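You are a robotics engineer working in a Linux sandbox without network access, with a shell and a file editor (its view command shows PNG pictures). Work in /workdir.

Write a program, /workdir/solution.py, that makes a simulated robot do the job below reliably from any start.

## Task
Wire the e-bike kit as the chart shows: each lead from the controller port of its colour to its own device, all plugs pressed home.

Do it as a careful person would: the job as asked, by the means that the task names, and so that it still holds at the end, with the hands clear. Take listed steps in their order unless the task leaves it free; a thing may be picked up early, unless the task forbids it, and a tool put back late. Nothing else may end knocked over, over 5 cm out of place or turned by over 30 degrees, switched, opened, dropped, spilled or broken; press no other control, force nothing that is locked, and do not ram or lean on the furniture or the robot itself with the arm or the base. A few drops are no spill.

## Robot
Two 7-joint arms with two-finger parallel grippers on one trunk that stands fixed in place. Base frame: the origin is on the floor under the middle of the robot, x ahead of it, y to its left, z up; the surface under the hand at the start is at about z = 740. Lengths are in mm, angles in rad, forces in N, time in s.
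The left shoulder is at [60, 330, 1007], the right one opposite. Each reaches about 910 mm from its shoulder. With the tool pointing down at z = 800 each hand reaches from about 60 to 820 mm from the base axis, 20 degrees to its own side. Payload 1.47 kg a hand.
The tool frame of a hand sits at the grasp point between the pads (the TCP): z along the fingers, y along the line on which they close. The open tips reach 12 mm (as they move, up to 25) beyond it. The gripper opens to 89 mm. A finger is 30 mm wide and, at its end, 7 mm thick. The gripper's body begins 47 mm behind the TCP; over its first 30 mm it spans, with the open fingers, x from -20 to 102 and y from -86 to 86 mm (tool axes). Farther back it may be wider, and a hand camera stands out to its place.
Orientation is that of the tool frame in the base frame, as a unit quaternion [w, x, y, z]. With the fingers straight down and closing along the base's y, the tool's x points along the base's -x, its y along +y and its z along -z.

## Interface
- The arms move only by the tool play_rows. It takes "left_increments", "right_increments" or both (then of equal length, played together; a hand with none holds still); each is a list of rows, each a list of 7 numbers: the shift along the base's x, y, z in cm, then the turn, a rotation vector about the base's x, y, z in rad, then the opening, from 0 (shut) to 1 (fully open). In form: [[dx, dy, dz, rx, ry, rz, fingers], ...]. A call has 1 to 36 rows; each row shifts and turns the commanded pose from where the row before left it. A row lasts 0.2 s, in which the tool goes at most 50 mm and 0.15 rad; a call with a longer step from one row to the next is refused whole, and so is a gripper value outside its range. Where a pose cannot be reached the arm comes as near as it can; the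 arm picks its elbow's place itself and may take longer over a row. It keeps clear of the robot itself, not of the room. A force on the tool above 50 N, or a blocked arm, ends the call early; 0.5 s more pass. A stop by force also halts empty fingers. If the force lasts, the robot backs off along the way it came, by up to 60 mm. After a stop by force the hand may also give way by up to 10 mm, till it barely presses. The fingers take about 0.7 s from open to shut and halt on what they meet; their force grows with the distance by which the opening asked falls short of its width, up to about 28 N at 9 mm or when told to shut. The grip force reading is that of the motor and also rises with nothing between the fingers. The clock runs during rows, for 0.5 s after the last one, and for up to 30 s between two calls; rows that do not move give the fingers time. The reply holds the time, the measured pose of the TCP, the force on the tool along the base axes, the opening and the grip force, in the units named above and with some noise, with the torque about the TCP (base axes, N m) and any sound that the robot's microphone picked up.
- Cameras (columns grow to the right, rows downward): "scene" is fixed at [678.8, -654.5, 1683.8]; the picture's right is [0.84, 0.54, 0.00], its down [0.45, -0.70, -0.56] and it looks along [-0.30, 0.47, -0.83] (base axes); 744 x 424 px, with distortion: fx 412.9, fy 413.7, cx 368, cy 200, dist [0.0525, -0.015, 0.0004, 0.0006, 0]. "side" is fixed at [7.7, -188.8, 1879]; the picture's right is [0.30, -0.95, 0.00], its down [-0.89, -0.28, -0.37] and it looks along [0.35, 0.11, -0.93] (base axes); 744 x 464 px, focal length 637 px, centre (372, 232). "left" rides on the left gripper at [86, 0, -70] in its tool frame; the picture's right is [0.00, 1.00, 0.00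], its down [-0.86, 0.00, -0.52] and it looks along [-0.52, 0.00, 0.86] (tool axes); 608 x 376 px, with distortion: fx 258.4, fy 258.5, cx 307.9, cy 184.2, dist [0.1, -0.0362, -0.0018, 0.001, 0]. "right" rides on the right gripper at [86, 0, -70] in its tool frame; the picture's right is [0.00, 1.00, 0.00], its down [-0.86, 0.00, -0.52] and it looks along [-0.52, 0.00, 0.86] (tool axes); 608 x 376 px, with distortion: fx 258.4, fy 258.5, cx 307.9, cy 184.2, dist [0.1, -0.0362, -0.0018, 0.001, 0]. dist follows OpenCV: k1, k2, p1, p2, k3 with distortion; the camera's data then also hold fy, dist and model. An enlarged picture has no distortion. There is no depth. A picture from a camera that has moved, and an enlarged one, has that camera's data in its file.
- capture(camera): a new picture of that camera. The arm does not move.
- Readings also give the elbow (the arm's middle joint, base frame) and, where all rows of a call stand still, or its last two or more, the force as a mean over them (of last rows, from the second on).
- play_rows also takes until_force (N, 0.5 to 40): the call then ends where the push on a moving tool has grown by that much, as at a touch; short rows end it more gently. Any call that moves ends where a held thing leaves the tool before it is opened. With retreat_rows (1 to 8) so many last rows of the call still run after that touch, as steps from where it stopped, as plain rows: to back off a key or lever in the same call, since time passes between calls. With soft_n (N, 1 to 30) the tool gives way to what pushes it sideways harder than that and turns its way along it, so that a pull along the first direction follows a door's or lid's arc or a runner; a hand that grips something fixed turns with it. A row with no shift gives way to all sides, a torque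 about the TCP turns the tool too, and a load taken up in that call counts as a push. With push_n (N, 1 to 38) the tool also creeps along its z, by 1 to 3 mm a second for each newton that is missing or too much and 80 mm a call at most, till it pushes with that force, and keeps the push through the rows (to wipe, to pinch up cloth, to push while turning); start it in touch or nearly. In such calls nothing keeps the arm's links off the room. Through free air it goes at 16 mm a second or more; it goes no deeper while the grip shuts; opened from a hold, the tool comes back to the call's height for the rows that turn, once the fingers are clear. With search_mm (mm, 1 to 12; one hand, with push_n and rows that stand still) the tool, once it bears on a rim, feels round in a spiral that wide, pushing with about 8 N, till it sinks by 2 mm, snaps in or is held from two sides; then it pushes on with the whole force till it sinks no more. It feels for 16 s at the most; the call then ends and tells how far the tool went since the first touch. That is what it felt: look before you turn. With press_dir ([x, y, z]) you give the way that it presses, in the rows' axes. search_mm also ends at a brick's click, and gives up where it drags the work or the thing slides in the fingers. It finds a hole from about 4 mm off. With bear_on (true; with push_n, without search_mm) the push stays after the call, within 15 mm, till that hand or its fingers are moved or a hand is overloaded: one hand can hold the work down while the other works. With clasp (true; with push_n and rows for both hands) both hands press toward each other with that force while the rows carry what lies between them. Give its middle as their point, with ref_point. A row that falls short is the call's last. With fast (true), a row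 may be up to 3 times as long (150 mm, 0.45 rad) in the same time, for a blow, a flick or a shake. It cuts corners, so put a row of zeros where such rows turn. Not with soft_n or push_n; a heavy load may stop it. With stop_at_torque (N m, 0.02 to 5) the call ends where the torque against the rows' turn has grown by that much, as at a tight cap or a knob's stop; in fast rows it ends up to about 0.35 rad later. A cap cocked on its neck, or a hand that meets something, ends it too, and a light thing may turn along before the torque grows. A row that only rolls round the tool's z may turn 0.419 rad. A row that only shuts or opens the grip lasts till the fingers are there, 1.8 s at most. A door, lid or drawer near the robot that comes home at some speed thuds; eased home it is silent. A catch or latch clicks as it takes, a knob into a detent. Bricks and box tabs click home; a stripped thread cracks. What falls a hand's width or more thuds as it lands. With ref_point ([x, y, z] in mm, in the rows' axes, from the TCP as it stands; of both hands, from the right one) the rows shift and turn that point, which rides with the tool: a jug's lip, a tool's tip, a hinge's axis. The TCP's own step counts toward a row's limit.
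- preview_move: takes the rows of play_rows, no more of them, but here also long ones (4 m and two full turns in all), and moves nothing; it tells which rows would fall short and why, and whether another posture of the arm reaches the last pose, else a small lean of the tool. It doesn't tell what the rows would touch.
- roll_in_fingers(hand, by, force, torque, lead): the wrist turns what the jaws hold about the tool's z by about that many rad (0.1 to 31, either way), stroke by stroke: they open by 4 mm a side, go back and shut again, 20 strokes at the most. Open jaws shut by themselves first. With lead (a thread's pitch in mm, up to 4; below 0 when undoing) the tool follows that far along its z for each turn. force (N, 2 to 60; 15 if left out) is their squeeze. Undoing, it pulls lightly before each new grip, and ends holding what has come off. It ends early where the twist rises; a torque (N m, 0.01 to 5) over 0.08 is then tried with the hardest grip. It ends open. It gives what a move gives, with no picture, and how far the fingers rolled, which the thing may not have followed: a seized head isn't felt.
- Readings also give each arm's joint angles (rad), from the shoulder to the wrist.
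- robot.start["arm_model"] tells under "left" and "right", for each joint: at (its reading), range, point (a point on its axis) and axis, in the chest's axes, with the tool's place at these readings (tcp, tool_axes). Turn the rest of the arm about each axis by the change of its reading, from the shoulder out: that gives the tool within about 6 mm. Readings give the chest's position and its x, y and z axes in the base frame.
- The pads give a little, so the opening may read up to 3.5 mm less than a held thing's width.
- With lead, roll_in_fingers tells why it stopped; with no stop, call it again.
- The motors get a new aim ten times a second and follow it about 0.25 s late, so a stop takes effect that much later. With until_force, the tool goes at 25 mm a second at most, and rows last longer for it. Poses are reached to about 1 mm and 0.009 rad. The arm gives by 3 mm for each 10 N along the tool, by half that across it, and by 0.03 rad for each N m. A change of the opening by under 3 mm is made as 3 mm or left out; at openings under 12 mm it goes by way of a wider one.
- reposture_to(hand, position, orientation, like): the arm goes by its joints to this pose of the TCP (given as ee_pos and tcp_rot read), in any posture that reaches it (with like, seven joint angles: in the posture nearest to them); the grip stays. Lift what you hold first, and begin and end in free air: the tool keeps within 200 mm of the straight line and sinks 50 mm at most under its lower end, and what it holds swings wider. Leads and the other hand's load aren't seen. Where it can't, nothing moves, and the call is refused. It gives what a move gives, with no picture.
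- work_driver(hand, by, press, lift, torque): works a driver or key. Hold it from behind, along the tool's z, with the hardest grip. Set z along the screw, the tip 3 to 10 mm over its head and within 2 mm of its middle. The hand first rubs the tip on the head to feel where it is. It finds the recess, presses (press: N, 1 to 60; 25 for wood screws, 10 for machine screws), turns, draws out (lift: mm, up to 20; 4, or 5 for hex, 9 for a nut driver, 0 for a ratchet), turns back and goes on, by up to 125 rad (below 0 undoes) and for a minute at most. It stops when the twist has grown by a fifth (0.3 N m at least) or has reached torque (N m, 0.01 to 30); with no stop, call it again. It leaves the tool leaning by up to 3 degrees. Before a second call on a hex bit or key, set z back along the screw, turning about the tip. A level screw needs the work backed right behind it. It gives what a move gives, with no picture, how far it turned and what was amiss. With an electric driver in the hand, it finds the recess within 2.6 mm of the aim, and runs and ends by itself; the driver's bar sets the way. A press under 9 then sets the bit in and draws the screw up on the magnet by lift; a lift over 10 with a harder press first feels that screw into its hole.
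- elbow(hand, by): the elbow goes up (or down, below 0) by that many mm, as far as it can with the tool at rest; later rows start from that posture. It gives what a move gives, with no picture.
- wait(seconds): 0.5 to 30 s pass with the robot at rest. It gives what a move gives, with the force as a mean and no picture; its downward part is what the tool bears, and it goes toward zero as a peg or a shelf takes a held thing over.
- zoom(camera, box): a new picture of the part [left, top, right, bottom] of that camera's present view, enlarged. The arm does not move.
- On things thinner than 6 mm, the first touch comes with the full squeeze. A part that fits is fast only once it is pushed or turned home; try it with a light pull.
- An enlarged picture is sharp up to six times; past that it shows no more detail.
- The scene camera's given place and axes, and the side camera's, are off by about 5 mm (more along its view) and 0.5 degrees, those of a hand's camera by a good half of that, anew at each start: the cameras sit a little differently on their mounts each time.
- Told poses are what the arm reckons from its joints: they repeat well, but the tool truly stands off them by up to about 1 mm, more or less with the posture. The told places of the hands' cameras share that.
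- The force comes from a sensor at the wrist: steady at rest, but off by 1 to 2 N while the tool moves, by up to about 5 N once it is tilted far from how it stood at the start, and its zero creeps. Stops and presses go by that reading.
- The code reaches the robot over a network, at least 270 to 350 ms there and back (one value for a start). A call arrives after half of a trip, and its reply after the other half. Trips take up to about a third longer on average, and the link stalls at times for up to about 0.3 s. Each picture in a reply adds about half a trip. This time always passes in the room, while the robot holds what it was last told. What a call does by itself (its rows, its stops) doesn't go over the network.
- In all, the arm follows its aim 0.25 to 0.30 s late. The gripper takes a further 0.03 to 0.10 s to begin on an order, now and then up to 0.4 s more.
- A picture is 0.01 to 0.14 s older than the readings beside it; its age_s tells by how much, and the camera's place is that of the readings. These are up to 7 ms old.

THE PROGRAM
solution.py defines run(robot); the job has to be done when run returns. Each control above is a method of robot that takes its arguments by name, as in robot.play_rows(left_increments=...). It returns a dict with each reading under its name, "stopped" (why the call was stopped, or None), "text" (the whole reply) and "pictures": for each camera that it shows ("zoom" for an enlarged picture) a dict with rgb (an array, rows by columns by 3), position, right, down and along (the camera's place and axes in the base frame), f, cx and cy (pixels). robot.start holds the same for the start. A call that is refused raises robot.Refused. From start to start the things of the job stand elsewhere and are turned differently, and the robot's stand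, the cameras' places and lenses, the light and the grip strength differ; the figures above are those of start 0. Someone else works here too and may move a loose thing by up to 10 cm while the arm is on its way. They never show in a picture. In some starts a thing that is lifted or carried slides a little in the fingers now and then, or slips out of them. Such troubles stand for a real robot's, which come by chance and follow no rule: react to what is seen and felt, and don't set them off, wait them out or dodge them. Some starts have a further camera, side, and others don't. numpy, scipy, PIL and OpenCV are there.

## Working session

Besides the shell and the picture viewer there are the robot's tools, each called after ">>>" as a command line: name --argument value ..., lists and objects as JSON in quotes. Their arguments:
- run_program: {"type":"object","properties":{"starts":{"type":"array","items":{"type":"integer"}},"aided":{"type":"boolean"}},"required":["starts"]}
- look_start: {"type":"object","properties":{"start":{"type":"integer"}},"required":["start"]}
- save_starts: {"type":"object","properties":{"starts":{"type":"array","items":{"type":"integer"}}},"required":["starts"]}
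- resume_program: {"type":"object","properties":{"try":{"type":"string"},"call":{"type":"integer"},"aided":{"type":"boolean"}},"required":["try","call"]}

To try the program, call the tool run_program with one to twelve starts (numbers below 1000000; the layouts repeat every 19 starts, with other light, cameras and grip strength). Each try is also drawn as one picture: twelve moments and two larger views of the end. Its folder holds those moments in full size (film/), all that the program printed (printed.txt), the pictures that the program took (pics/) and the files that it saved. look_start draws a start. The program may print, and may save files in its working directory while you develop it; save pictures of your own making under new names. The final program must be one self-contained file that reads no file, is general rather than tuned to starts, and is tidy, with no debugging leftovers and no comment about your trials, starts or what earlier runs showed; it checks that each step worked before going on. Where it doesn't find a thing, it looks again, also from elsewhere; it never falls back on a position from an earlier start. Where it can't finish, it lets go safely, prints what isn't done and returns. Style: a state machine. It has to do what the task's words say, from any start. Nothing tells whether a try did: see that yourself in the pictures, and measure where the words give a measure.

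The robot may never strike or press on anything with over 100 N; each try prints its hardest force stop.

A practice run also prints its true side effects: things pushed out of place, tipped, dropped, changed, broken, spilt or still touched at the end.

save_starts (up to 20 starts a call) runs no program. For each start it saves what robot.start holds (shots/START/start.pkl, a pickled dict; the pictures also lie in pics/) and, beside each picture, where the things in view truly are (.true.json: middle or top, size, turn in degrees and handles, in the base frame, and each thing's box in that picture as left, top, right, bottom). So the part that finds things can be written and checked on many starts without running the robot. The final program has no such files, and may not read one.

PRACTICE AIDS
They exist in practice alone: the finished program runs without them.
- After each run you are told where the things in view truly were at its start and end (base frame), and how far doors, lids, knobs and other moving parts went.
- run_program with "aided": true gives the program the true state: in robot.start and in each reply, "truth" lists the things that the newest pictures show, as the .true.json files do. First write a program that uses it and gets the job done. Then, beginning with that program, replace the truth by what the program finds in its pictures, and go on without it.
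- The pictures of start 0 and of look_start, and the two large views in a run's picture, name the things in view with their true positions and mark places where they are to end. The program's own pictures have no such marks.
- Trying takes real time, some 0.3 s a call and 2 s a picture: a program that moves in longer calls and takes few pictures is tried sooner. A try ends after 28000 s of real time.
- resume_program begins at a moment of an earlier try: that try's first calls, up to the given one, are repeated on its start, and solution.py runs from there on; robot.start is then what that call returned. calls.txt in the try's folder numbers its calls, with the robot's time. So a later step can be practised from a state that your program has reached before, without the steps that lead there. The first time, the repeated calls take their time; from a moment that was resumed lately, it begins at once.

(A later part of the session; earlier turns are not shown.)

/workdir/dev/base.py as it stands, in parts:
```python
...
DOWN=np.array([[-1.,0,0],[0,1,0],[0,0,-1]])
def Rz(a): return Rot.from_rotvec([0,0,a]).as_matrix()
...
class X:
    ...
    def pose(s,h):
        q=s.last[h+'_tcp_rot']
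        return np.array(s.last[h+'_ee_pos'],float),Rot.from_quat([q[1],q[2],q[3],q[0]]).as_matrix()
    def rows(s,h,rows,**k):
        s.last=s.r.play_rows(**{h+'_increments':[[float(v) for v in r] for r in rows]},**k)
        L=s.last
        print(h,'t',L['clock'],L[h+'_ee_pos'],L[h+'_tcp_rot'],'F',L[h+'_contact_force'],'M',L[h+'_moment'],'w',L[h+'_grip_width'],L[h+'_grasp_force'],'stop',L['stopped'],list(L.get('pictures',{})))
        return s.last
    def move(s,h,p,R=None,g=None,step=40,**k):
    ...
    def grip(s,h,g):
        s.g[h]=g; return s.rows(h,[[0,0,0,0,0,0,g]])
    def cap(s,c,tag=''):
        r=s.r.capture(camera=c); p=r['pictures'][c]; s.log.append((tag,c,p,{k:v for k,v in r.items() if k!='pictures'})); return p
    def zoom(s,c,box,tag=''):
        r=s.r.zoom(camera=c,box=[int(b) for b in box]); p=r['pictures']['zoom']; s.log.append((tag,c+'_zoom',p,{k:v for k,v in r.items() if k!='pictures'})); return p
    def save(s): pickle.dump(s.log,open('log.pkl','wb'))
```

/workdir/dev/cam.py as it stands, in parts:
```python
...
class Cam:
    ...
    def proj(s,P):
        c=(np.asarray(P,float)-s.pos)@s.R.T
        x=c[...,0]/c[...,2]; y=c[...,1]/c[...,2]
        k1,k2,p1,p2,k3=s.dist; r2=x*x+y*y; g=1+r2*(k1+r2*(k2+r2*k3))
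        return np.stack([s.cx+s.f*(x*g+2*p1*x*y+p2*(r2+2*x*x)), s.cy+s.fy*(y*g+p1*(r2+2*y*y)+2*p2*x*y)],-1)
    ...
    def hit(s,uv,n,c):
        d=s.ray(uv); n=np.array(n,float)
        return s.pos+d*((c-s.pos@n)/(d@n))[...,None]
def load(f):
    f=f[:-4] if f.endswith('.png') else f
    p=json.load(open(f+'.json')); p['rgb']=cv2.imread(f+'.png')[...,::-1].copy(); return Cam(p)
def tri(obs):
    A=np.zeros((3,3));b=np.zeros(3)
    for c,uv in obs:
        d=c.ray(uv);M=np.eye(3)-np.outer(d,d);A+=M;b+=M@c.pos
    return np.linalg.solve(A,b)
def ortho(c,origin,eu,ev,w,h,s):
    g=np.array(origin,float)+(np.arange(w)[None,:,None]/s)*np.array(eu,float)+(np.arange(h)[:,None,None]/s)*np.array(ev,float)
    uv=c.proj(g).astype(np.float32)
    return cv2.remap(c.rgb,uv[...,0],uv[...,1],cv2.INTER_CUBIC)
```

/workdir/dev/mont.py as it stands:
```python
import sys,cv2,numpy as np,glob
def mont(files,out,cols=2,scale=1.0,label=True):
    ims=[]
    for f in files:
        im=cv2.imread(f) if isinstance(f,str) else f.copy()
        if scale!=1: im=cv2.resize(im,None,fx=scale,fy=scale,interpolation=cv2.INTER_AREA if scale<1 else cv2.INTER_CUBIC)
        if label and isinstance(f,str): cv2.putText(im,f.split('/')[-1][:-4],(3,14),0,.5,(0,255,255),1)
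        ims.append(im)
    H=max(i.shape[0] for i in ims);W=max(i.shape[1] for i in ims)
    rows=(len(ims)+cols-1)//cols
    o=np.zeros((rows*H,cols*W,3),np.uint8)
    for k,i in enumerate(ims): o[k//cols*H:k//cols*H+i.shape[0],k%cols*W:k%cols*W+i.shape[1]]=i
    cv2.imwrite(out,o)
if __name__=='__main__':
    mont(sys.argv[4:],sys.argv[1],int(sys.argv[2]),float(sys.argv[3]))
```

View /tmp/m0.png

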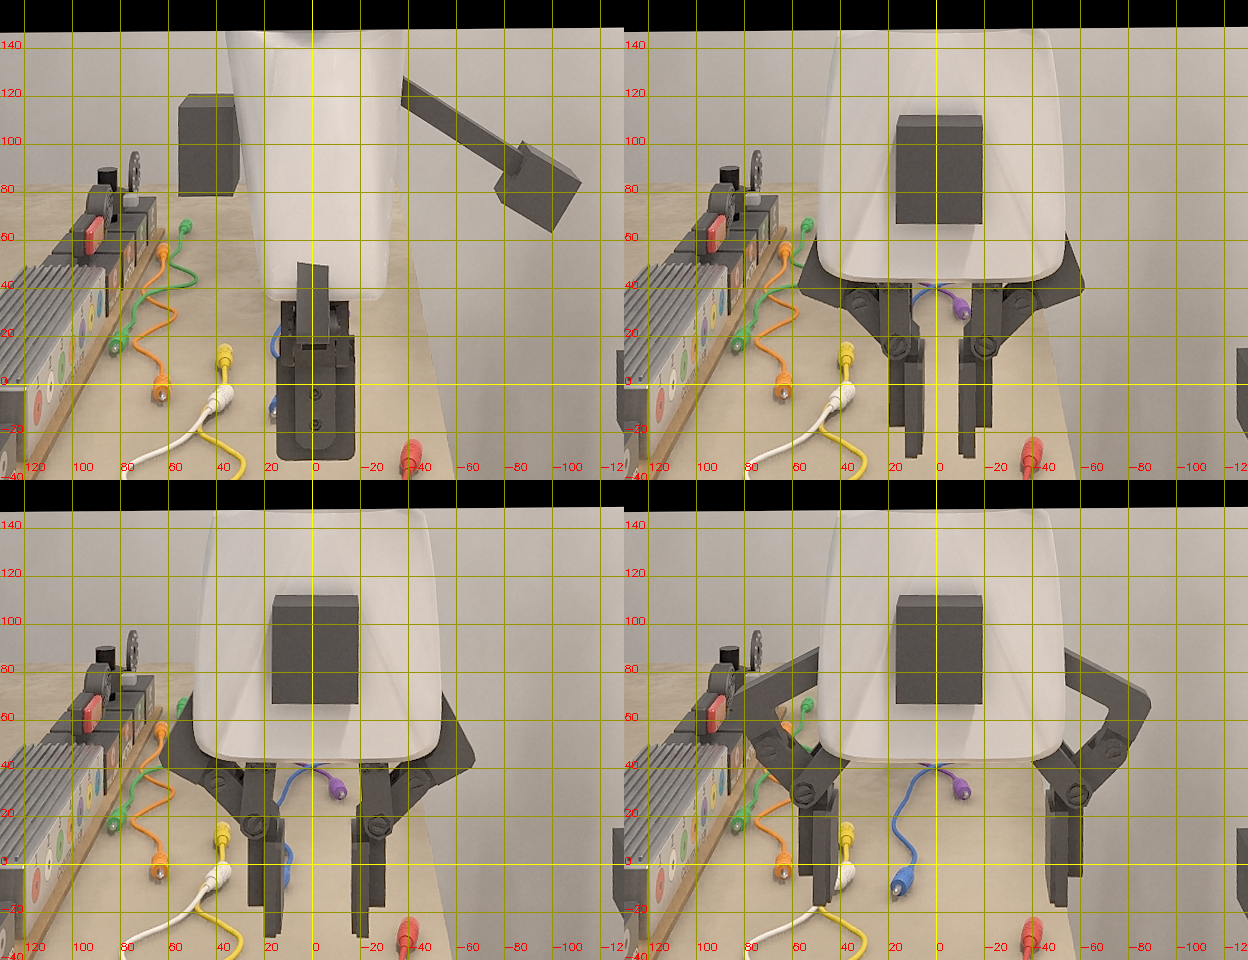

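View /tmp/m1.png

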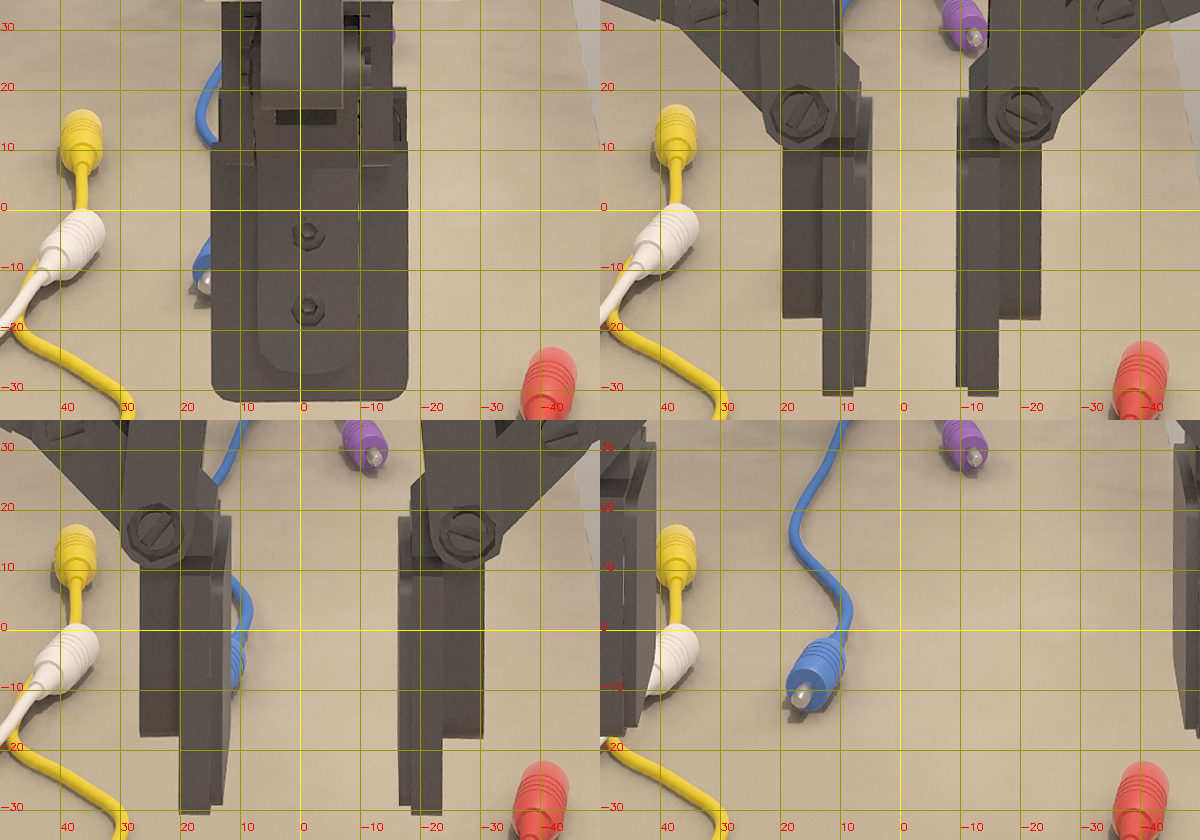

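View /tmp/m2.png

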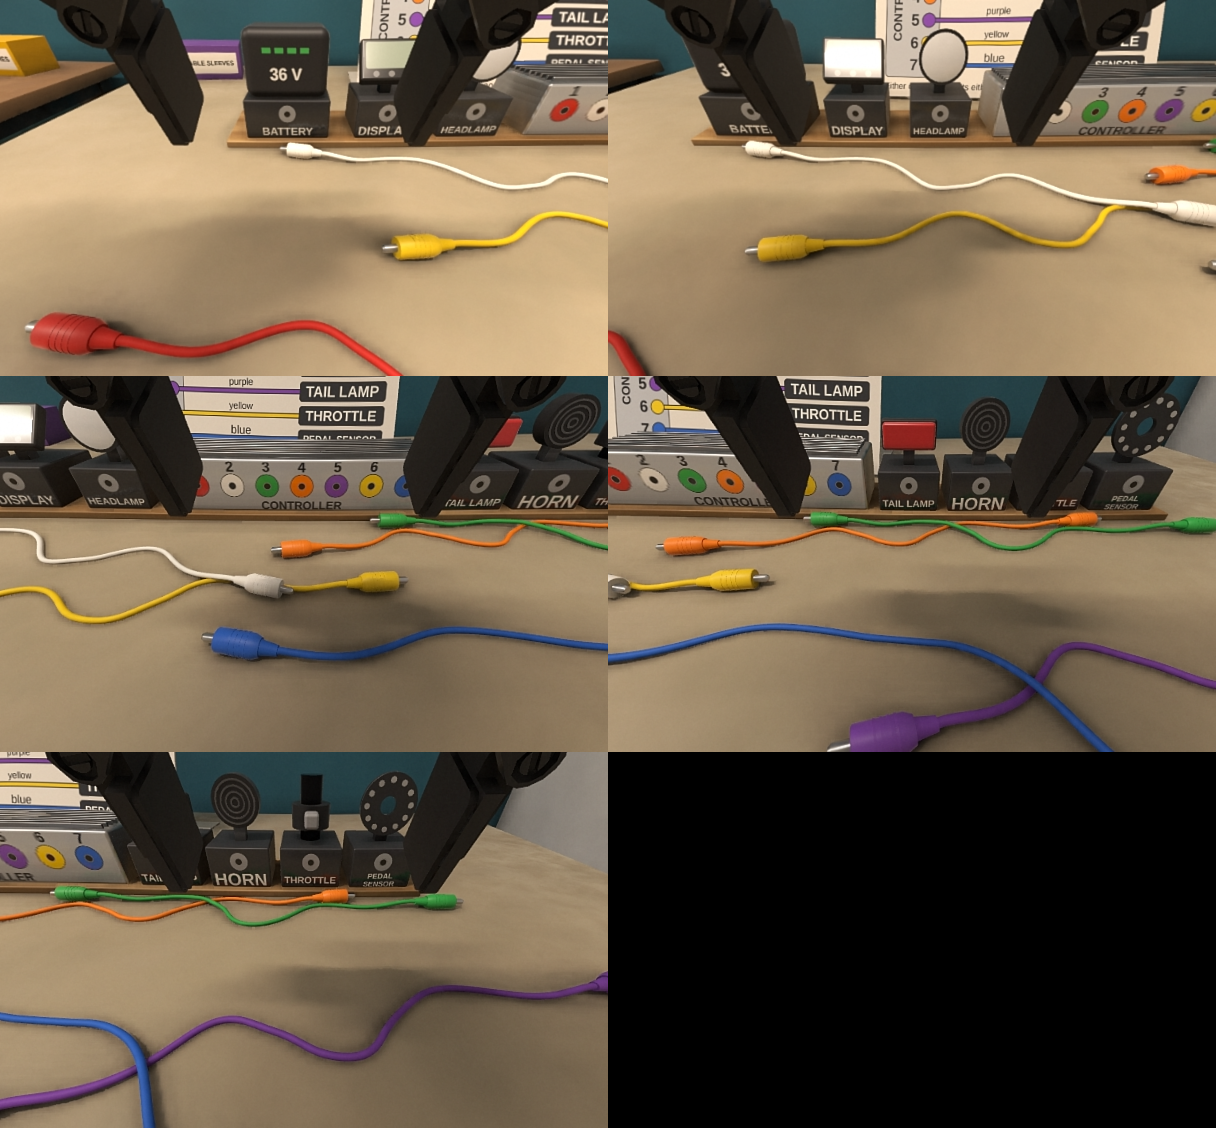

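```bash
cd /workdir; cat > /tmp/a.py <<'EOF'
import sys,pickle; sys.path.insert(0,'/workdir/dev')
from cam import *; from mont import mont
np.set_printoptions(precision=1,suppress=True)
L=pickle.load(open('runs/004_start5/log.pkl','rb'))
C=[Cam(p) for tag,c,p,r in L if tag=='front']
def un(k,u,v):
    return np.array([607-(u-608*(k%2)),375-(v-376*(k//2))],float)
def dark(c,uv,r=3):
    g=c.rgb.max(2).astype(float); u,v=uv
    for _ in range(3):
        u0,v0=int(round(u)),int(round(v)); w=g[v0-r:v0+r+1,u0-r:u0+r+1]; w=np.clip((np.percentile(w,80)+w.min())/2-w,0,None)
        yy,xx=np.mgrid[-r:r+1,-r:r+1]; u=u0+(w*xx).sum()/w.sum(); v=v0+(w*yy).sum()/w.sum()
    return np.array([u,v])
for n,o,d in [('bat',[(0,287,113),(1,757,112)],1),('headl',[(0,468,113),(1,938,113)],1),('disp',[(0,382,113),(1,856,113)],1),
  ('2',[(2,232,486),(3,648,480)],1),('3',[(2,267,486),(3,689,481)],1),('4',[(2,301,486),(3,729,482)],1),('6',[(2,371,485),(4,50,857)],1),('7',[(3,839,484),(4,88,858)],1),
  ('tail',[(2,484,482),(3,909,485)],1),('horn',[(2,559,481),(3,979,486),(4,239,862)],1),('thr',[(4,310,863)],1),('ped',[(3,1123,488),(4,381,864)],1),
  ('horn c',[(2,570,420),(3,986,425),(4,235,802)],0),('ped c',[(3,1145,426),(4,388,805)],0),('headl c',[(0,494,55),(1,945,56)],0),('bat tr',[(0,329,28),(1,745,28)],0),
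  ('tail l',[(3,883,423),(2,490,421)],0),('disp',[(0,362,41),(1,826,41)],0),('36',[(0,273,74),(1,722,73)],0)]:
    ob=[(C[k],dark(C[k],un(k,u,v)) if d else un(k,u,v)) for k,u,v in o]
    if len(ob)>1:
        P=tri(ob);print(n,P,[k.proj(P)-u for k,u in ob])
    else: print(n,ob[0][0].hit(ob[0][1],[0,0,1],775))
ims=[]
for k,y in ((0,90),(1,-50),(3,-450),(4,-560)):
    s=3
    im=ortho(C[k],[655,y,880],[0,-1,0],[0,0,-1],int(240*s),int(150*s),s)[...,::-1].copy()
    im=(255*(im/255.)**.6).astype(np.uint8)
    for d in range(0,240,20):
        cv2.line(im,(d*s,0),(d*s,999),(0,150,150),1);cv2.putText(im,str(y-d),(d*s,440),0,.35,(0,0,255))
    for d in range(0,150,20):
        cv2.line(im,(0,d*s),(999,d*s),(0,150,150),1);cv2.putText(im,str(880-d),(0,d*s),0,.35,(0,0,255))
    ims.append(im)
mont(ims,'/tmp/m0.png')
EOF
python3 /tmp/a.py
```

```text
bat [648.3  13.7 772. ] [array([-0. ,  1.7]), array([-0.3, -1.7])]
headl [ 660.9 -186.5  765.3] [array([-0. ,  0.1]), array([ 0. , -0.1])]
disp [635.6 -93.5 774.4] [array([-0. ,  0.2]), array([-0. , -0.2])]
2 [ 633.4 -310.3  779.7] [array([0. , 0.3]), array([-0.1, -0.3])]
3 [ 633.3 -346.4  779.5] [array([0. , 0.3]), array([-0.1, -0.3])]
4 [ 633.5 -382.3  779.2] [array([-0. ,  0.1]), array([-0. , -0.1])]
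6 [ 633.2 -454.5  779.4] [array([-0.1,  0.6]), array([-0.2, -0.6])]
7 [ 633.4 -490.2  779.4] [array([0. , 0.4]), array([-0.1, -0.4])]
tail [ 632.7 -562.4  778.8] [array([-0.1,  0.3]), array([ 0. , -0.3])]
horn [ 632.4 -637.2  778.9] [array([-0. ,  0.6]), array([-0.2,  0.1]), array([ 0. , -0.7])]
thr [ 645.2 -712.6  775. ]
ped [ 657.1 -795.2  768. ] [array([-0.6,  2.3]), array([ 0.3, -2.2])]
horn c [ 656.9 -637.7  829.6] [array([-0.4, -0.5]), array([0.8, 0.1]), array([-0.4,  0.4])]
ped c [ 653.2 -787.3  826.7] [array([-0.2,  0.4]), array([ 0.1, -0.4])]
headl c [ 646.5 -185.4  824.7] [array([-0.4,  1.3]), array([ 0.1, -1.3])]
bat tr [606.8 -24.  850.6] [array([ 0.1, -1.9]), array([0.6, 1.9])]
tail l [ 619.9 -540.2  835.9] [array([-0. , -0.4]), array([-0.1,  0.4])]
disp [675.6 -65.5 834.6] [array([ 0. , -0.5]), array([0.1, 0.5])]
36 [634.7  24.9 812.2] [array([-0.1, -1.4]), array([0.4, 1.5])]
```

View /tmp/m0.png

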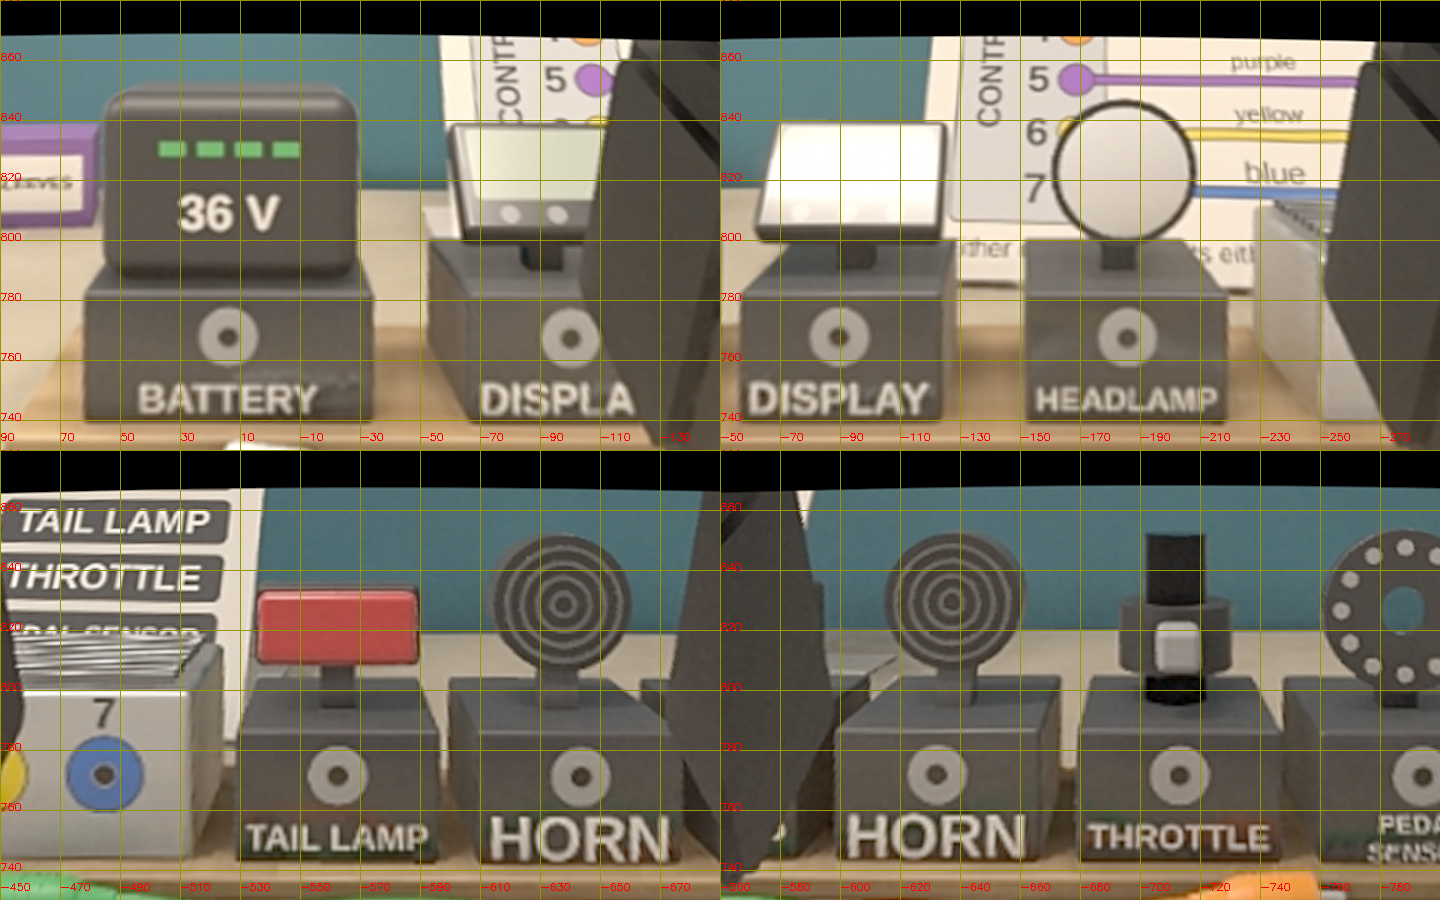

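```bash
cd /workdir; cat > dev/e3.py <<'EOF'
def run(robot):
    x=X(robot); h='right'
    x.move('left',[330,350,1000],DOWN)
    x.move(h,[320,-20,800],DOWN,g=1.0)
    x.cap(h,'open'); x.zoom(h,[130,200,250,275],'openL'); x.zoom(h,[360,200,480,275],'openR')
    x.grip(h,28/89)
    x.zoom(h,[250,180,370,255],'28')
    x.move(h,[320,-20,770],DOWN)
    x.rows(h,[[0,0,-0.1,0,0,0,28/89]]*12,until_force=3)
    print(x.last['text'])
    x.last=robot.wait(seconds=0.5); print(x.last['right_ee_pos'],x.last['right_contact_force'])
    zt=x.pose(h)[0][2]
    x.rows(h,[[0,0,3,0,0,0,28/89]])
    R=Rz(-np.pi/2)@DOWN
    x.move(h,[425,-42,800],R)
    x.move(h,[425,-42,800],R)
    x.cap(h,'above')
    x.move(h,[425,-42,zt+1.5],R)
    x.cap(h,'down')
    x.grip(h,0); print(x.last['text'])
    x.zoom(h,[250,150,370,300],'held0')
    x.move(h,[415,-42,800],R)
    x.zoom(h,[250,150,370,300],'held1')
    x.move(h,[400,40,800],DOWN)
    x.cap('scene')
    z=zt+1.5+28
    x.move(h,[440,40,z],DOWN); x.move(h,[440,40,z],DOWN)
    x.cap(h,'pre'); x.zoom(h,[250,150,370,300],'pre')
    for i in range(6):
        x.rows(h,[[0.1,0,0,0,0,0,0]]*(30 if i==0 else 6),until_force=4)
        print([l for l in x.last['text'].split('\n') if not l.startswith(('left','right','chest'))])
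        if i in(0,2): x.zoom(h,[250,150,370,300],'push%d'%i)
    x.zoom(h,[250,150,370,300],'in')
    x.grip(h,26/89)
    x.zoom(h,[250,150,370,300],'rel')
    x.rows(h,[[0,0,2,0,0,0,26/89]]*3)
    x.move(h,[380,40,880])
    x.cap(h,'after'); x.cap('side'); x.cap('scene')
    x.save()
EOF
cat dev/base.py dev/cam.py dev/e3.py > solution.py
```

```text
(no output)
```

>>> run_program --starts '[0]'

```text
start 0: the program ran to its end; ended at 55 s after 42 calls; force stops 0; side effects: none; picture: runs/005_start0/film.png
truly, at the start (base frame, mm): red lead middle [232.0, 217.0, 743.0]; red plug middle [225.0, 36.0, 747.0], turned 180.0 degrees; red plug middle [224.0, 399.0, 747.0], turned 0.0 degrees; green lead middle [392.0, -275.0, 743.0]; green plug middle [385.0, -93.0, 747.0], turned 0.0 degrees; green plug middle [385.0, -457.0, 747.0], turned 180.0 degrees; white lead middle [427.0, 135.0, 743.0]; white plug middle [425.0, -47.0, 747.0], turned -179.0 degrees; white plug middle [415.0, 316.0, 747.0], turned 2.0 degrees; purple lead middle [246.0, -230.0, 743.0]; purple plug middle [225.0, -49.0, 747.0], turned 5.0 degrees; purple plug middle [253.0, -411.0, 747.0], turned -176.0 degrees; orange lead middle [449.0, -374.0, 743.0]; orange plug middle [439.0, -192.0, 747.0], turned 1.0 degrees; orange plug middle [445.0, -556.0, 747.0], turned -179.0 degrees; yellow lead middle [343.0, 283.0, 743.0]
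truly, at the end (base frame, mm): red lead middle [232.0, 217.0, 743.0]; red plug middle [225.0, 36.0, 747.0], turned 180.0 degrees; red plug middle [224.0, 399.0, 747.0], turned 0.0 degrees; green lead middle [392.0, -275.0, 743.0]; green plug middle [385.0, -93.0, 747.0], turned 0.0 degrees; green plug middle [385.0, -457.0, 747.0], turned 180.0 degrees; white lead middle [384.0, 164.0, 743.0]; white plug middle [445.0, 6.0, 747.0], turned -133.0 degrees; white plug middle [420.0, 333.0, 747.0], turned -27.0 degrees; purple lead middle [246.0, -230.0, 743.0]; purple plug middle [225.0, -49.0, 747.0], turned 5.0 degrees; purple plug middle [253.0, -411.0, 747.0], turned -176.0 degrees; orange lead middle [449.0, -374.0, 743.0]; orange plug middle [439.0, -192.0, 747.0], turned 1.0 degrees; orange plug middle [445.0, -556.0, 747.0], turned -179.0 degrees; yellow lead middle [342.0, 283.0, 743.0]
; the commanded pose now lies on the row's line, as far along as the tool got []
['clock: 39.9', "stopped in row 3 (right hand): the force on the tool changed by as much as was asked; the commanded pose now lies on the row's line, as far along as the tool got"]
right t 41.6 [458.3, 41.9, 795.6] [0.001, -0.006, 1.0, 0.002] F [-0.3, 2.5, -0.5] M [0.08, 0.03, 0.08] w 14.4 27.7 stop stopped in row 4 (right hand): the force on the tool changed by as much as was asked; the commanded pose now lies on the row's line, as far along as the tool got []
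['clock: 41.6', "stopped in row 4 (right hand): the force on the tool changed by as much as was asked; the commanded pose now lies on the row's line, as far along as the tool got"]
right t 44.0 [459.0, 42.1, 795.8] [0.002, -0.005, 1.0, 0.001] F [-0.9, 2.2, 0.1] M [0.07, -0.01, 0.06] w 14.4 27.9 stop stopped in row 5 (right hand): the force on the tool changed by as much as was asked; the commanded pose now lies on the row's line, as far along as the tool got []
['clock: 44.0', "stopped in row 5 (right hand): the force on the tool changed by as much as was asked; the commanded pose now lies on the row's line, as far along as the tool got"]
right t 45.9 [459.7, 42.1, 795.6] [0.002, -0.005, 1.0, 0.001] F [-0.6, 2.5, -0.3] M [0.1, 0.02, 0.08] w 14.4 28.1 stop stopped in row 5 (right hand): the force on the tool changed by as much as was asked; the commanded pose now lies on the row's line, as far along as the tool got []
['clock: 45.9', "stopped in row 5 (right hand): the force on the tool changed by as much as was asked; the commanded pose now lies on the row's line, as far along as the tool got"]
right t 47.7 [459.8, 41.9, 795.7] [0.0, -0.008, 1.0, 0.002] F [-0.6, 3.0, -0.8] M [0.1, 0.02, 0.09] w 14.4 27.7 stop stopped in row 5 (right hand): the force on the tool changed by as much as was asked; the commanded pose now lies on the row's line, as far along as the tool got []
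['clock: 47.7', "stopped in row 5 (right hand): the force on the tool changed by as much as was asked; the commanded pose now lies on the row's line, as far along as the tool got"]
right t 49.5 [459.8, 39.8, 795.7] [0.003, -0.003, 1.0, -0.002] F [0.3, -0.2, -0.1] M [0.03, 0.04, 0.01] w 25.9 0.0 stop None []
right t 51.4 [459.6, 39.9, 855.4] [0.004, -0.003, 1.0, -0.001] F [-0.1, -0.3, -0.2] M [0.04, 0.0, 0.0] w 25.9 0.0 stop None []
right t 52.9 [380.1, 40.1, 879.3] [0.004, -0.003, 1.0, 0.0] F [-0.1, -0.1, 0.2] M [0.01, 0.0, 0.0] w 25.9 0.0 stop None []
```

```bash
cd /workdir; R=$(ls -d runs/* | tail -1); grep -v "^left\|^chest\|^right_\|^right j" $R/printed.txt | cut -c1-330; cat > dev/showlog.py <<'EOF'
import sys,pickle; sys.path.insert(0,'/workdir/dev')
from mont import *
L=pickle.load(open(sys.argv[1]+'/log.pkl','rb'))
sel=sys.argv[4:]
ims=[]
for tag,c,p,r in L:
    if sel and tag not in sel: continue
    im=p['rgb'][...,::-1].copy(); cv2.putText(im,tag+' '+c,(3,20),0,.7,(0,255,255),2); ims.append(im)
mont(ims,'/tmp/m0.png',int(sys.argv[2]),float(sys.argv[3]))
EOF
python3 dev/showlog.py $R 4 0.55
```

```text
right t 6.0 [319.7, -20.3, 799.1] [0.0, 0.001, 1.0, -0.002] F [0.1, -0.3, -0.2] M [0.04, 0.01, 0.01] w 88.8 0.1 stop None []
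right t 9.2 [319.8, -19.9, 799.5] [0.001, 0.0, 1.0, 0.001] F [0.0, -0.1, -0.2] M [0.02, 0.0, 0.01] w 27.6 0.1 stop None []
right t 10.8 [319.9, -19.9, 769.8] [-0.001, 0.001, 1.0, -0.001] F [0.1, -0.1, 0.3] M [0.03, 0.03, 0.01] w 27.6 0.1 stop None []
right t 13.0 [319.5, -19.7, 765.6] [0.0, 0.0, 1.0, 0.0] F [0.2, 0.1, 0.4] M [-0.03, 0.02, 0.0] w 27.6 0.0 stop stopped in row 7 (right hand): the force on the tool changed by as much as was asked; the commanded pose now lies on the row's line, as far along as the tool got []
clock: 13.0
stopped in row 7 (right hand): the force on the tool changed by as much as was asked; the commanded pose now lies on the row's line, as far along as the tool got
[319.5, -19.7, 765.6] [0.2, 0.2, 0.3]
right t 15.4 [319.6, -19.5, 795.4] [0.001, 0.0, 1.0, 0.001] F [0.5, 0.4, 0.1] M [-0.03, 0.06, 0.0] w 27.6 0.1 stop None []
right t 18.6 [425.7, -42.8, 800.7] [-0.004, 0.706, 0.708, 0.0] F [0.2, -0.1, 0.1] M [0.02, 0.03, 0.0] w 27.6 0.0 stop None []
right t 19.8 [424.9, -41.8, 799.6] [0.001, 0.708, 0.706, -0.001] F [0.0, 0.0, 0.1] M [0.01, 0.03, 0.0] w 27.6 0.0 stop None []
right t 21.4 [425.1, -42.3, 767.0] [0.001, 0.707, 0.708, -0.001] F [-0.1, 0.3, 0.5] M [-0.05, 0.0, 0.02] w 27.6 0.1 stop None []
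right t 23.3 [425.0, -42.1, 767.0] [0.001, 0.706, 0.708, -0.001] F [0.1, 0.0, 0.2] M [0.01, 0.02, 0.01] w 14.4 28.3 stop None []
clock: 23.3
right t 25.0 [414.8, -41.9, 800.0] [0.0, 0.709, 0.705, 0.001] F [0.2, -0.1, -0.1] M [0.02, 0.04, 0.01] w 14.4 27.6 stop None []
right t 28.8 [400.2, 39.7, 800.4] [-0.002, 0.0, 1.0, 0.001] F [0.0, -0.6, -0.2] M [0.07, 0.0, 0.01] w 14.4 28.1 stop None []
right t 30.8 [439.7, 39.9, 794.5] [-0.002, 0.0, 1.0, 0.0] F [-0.1, 0.1, 0.0] M [-0.02, 0.0, 0.0] w 14.4 28.2 stop None []
right t 31.9 [441.0, 39.1, 795.0] [0.002, -0.002, 1.0, -0.001] F [0.3, -0.2, 0.2] M [0.03, 0.04, 0.0] w 14.4 28.0 stop None []
right t 38.0 [457.9, 41.8, 795.5] [0.002, -0.003, 1.0, 0.0] F [-1.2, 2.7, -0.6] M [0.13, 0.11, 0.09] w 14.4 28.0 stop stopped in row 21 (right hand): the force on the tool changed by as much as was asked; the commanded pose now lies on the row's line, as far along as the tool got []
['clock: 38.0', "stopped in row 21 (right hand): the force on the tool changed by as much as was asked; the commanded pose now lies on the row's line, as far along as the tool got"]
right t 39.9 [458.4, 40.0, 795.7] [0.0, -0.003, 1.0, 0.001] F [0.1, -0.5, 0.0] M [0.07, 0.0, 0.0] w 14.4 28.3 stop stopped in row 3 (right hand): the force on the tool changed by as much as was asked; the commanded pose now lies on the row's line, as far along as the tool got []
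['clock: 39.9', "stopped in row 3 (right hand): the force on the tool changed by as much as was asked; the commanded pose now lies on the row's line, as far along as the tool got"]
right t 41.6 [458.3, 41.9, 795.6] [0.001, -0.006, 1.0, 0.002] F [-0.3, 2.5, -0.5] M [0.08, 0.03, 0.08] w 14.4 27.7 stop stopped in row 4 (right hand): the force on the tool changed by as much as was asked; the commanded pose now lies on the row's line, as far along as the tool got []
['clock: 41.6', "stopped in row 4 (right hand): the force on the tool changed by as much as was asked; the commanded pose now lies on the row's line, as far along as the tool got"]
right t 44.0 [459.0, 42.1, 795.8] [0.002, -0.005, 1.0, 0.001] F [-0.9, 2.2, 0.1] M [0.07, -0.01, 0.06] w 14.4 27.9 stop stopped in row 5 (right hand): the force on the tool changed by as much as was asked; the commanded pose now lies on the row's line, as far along as the tool got []
['clock: 44.0', "stopped in row 5 (right hand): the force on the tool changed by as much as was asked; the commanded pose now lies on the row's line, as far along as the tool got"]
right t 45.9 [459.7, 42.1, 795.6] [0.002, -0.005, 1.0, 0.001] F [-0.6, 2.5, -0.3] M [0.1, 0.02, 0.08] w 14.4 28.1 stop stopped in row 5 (right hand): the force on the tool changed by as much as was asked; the commanded pose now lies on the row's line, as far along as the tool got []
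['clock: 45.9', "stopped in row 5 (right hand): the force on the tool changed by as much as was asked; the commanded pose now lies on the row's line, as far along as the tool got"]
right t 47.7 [459.8, 41.9, 795.7] [0.0, -0.008, 1.0, 0.002] F [-0.6, 3.0, -0.8] M [0.1, 0.02, 0.09] w 14.4 27.7 stop stopped in row 5 (right hand): the force on the tool changed by as much as was asked; the commanded pose now lies on the row's line, as far along as the tool got []
['clock: 47.7', "stopped in row 5 (right hand): the force on the tool changed by as much as was asked; the commanded pose now lies on the row's line, as far along as the tool got"]
right t 49.5 [459.8, 39.8, 795.7] [0.003, -0.003, 1.0, -0.002] F [0.3, -0.2, -0.1] M [0.03, 0.04, 0.01] w 25.9 0.0 stop None []
right t 51.4 [459.6, 39.9, 855.4] [0.004, -0.003, 1.0, -0.001] F [-0.1, -0.3, -0.2] M [0.04, 0.0, 0.0] w 25.9 0.0 stop None []
right t 52.9 [380.1, 40.1, 879.3] [0.004, -0.003, 1.0, 0.0] F [-0.1, -0.1, 0.2] M [0.01, 0.0, 0.0] w 25.9 0.0 stop None []
```

View /tmp/m0.png

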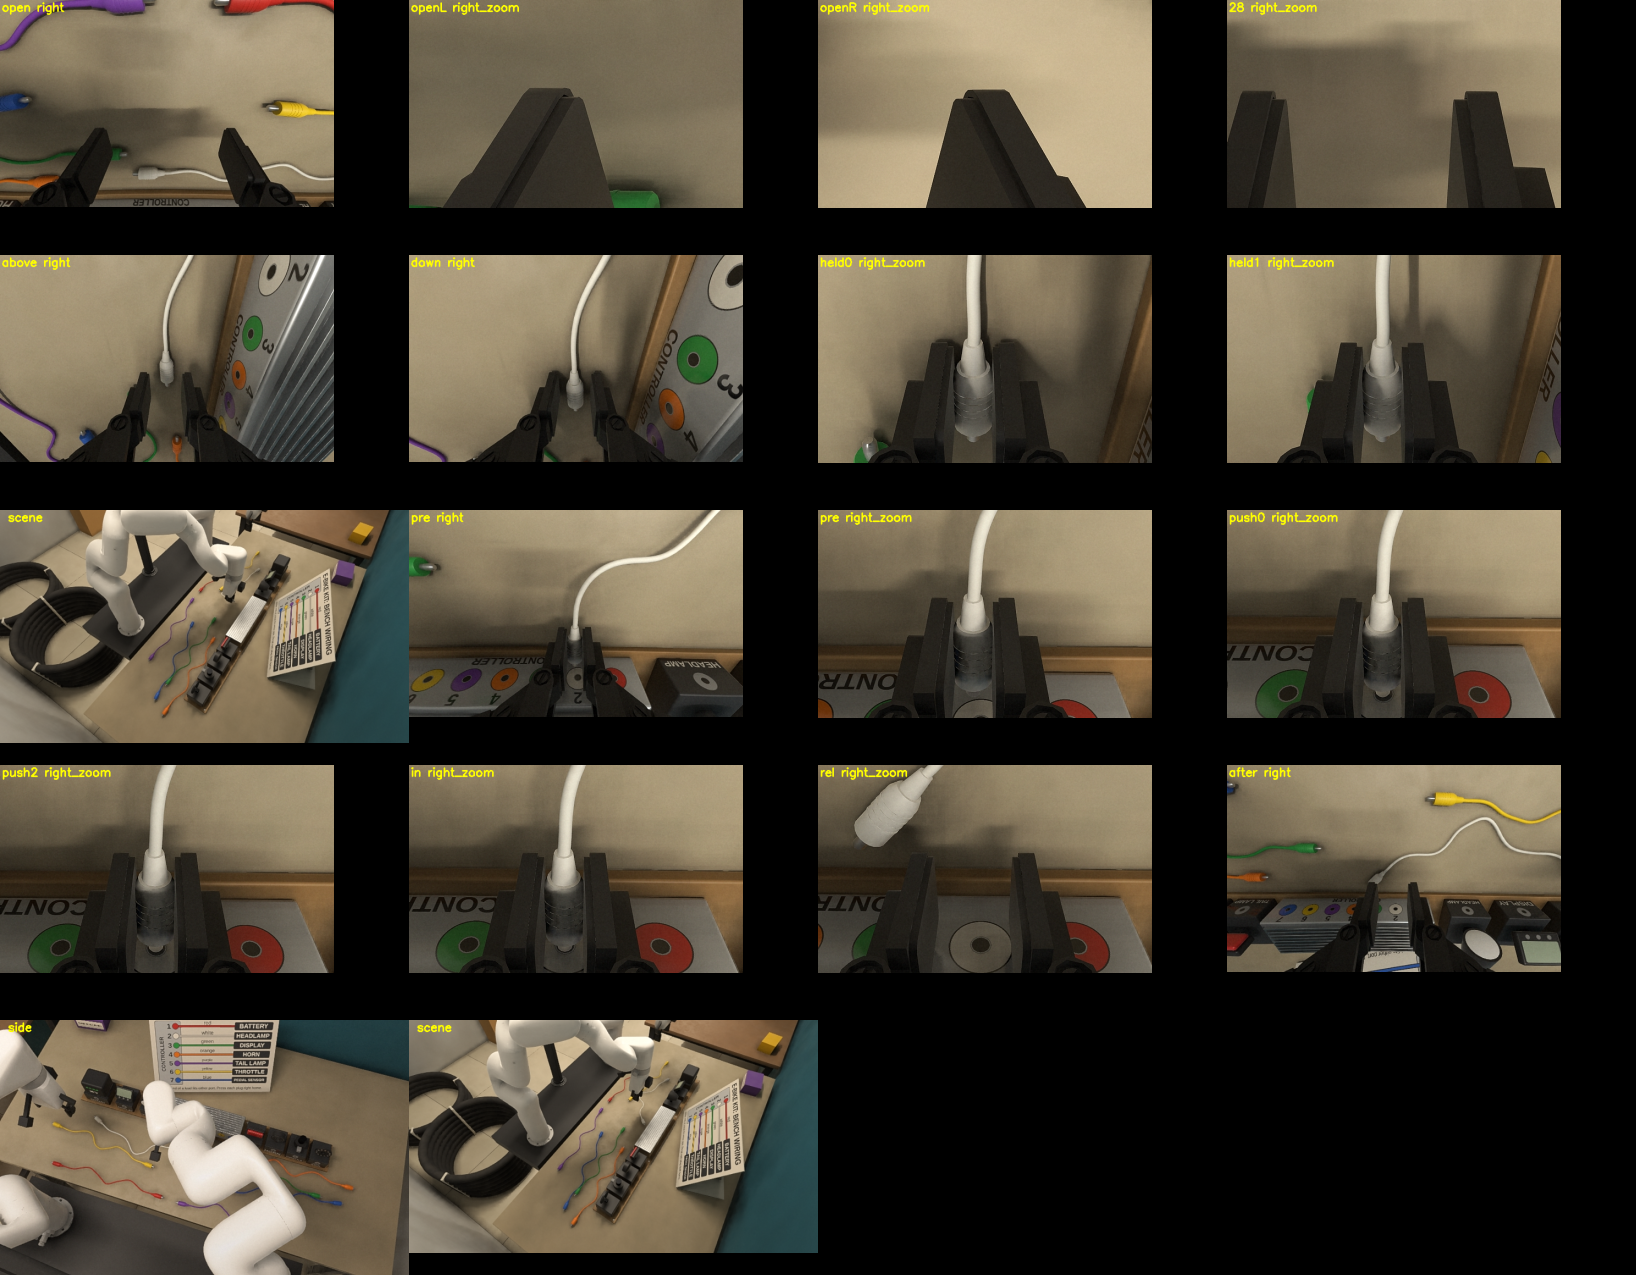

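```bash
cd /workdir; python3 - <<'EOF'
import sys,pickle; sys.path.insert(0,'/workdir/dev')
from mont import *
L=pickle.load(open('runs/005_start0/log.pkl','rb'))
ims=[]
for tag,c,p,r in L:
    if tag in('held1','push0','rel','28') : 
        im=p['rgb'][...,::-1]; print(tag,im.shape,p['f'],p['cx'],p['cy']); ims.append((255*(im/255.)**.6).astype(np.uint8))
mont(ims,'/tmp/m0.png',2,1.3)
EOF
cat -n runs/005_start0/calls.txt | sed -n 20,32p
cat > dev/e4.py <<'EOF'
def say(x): print([l for l in x.last['text'].split('\n') if not l.startswith(('left','right','chest'))])
def run(robot):
    x=X(robot); h='right'; x.g[h]=0
    print(x.pose(h))
    x.rows(h,[[0.5,0.15,0,0,0,0,0]]*2+[[0,0,0,0,0,0,0]]*2)
    for i in range(14):
        x.rows(h,[[0.15 if i else 0.5,0,0,0,0,0,0]]+[[0,0,0,0,0,0,0]]*2); say(x)
    x.zoom(h,[250,180,370,330],'in')
    x.rows(h,[[-0.2,0,0,0,0,0,0]]+[[0,0,0,0,0,0,0]]*2)
    x.grip(h,26/89)
    x.zoom(h,[250,180,370,330],'rel')
    x.rows(h,[[0,0,2,0,0,0,26/89]]*3)
    x.move(h,[380,40,880])
    x.cap(h,'after');
    x.save()
EOF
cat dev/base.py dev/cam.py dev/e4.py > solution.py
```

```text
28 (378, 608, 3) 1309.1 293.6 21.0
held1 (378, 608, 3) 659.1 298.8 86.9
push0 (378, 608, 3) 659.1 298.8 86.9
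rel (378, 608, 3) 659.1 298.8 86.9
    20	20 25.4 s zoom
    21	21 28.8 s play_rows
    22	22 29.2 s capture
    23	23 30.8 s play_rows
    24	24 31.9 s play_rows
    25	25 32.2 s capture
    26	26 32.7 s zoom
    27	27 38.0 s play_rows
    28	28 38.3 s zoom
    29	29 39.9 s play_rows
    30	30 41.6 s play_rows
    31	31 41.9 s zoom
    32	32 44.0 s play_rows
```

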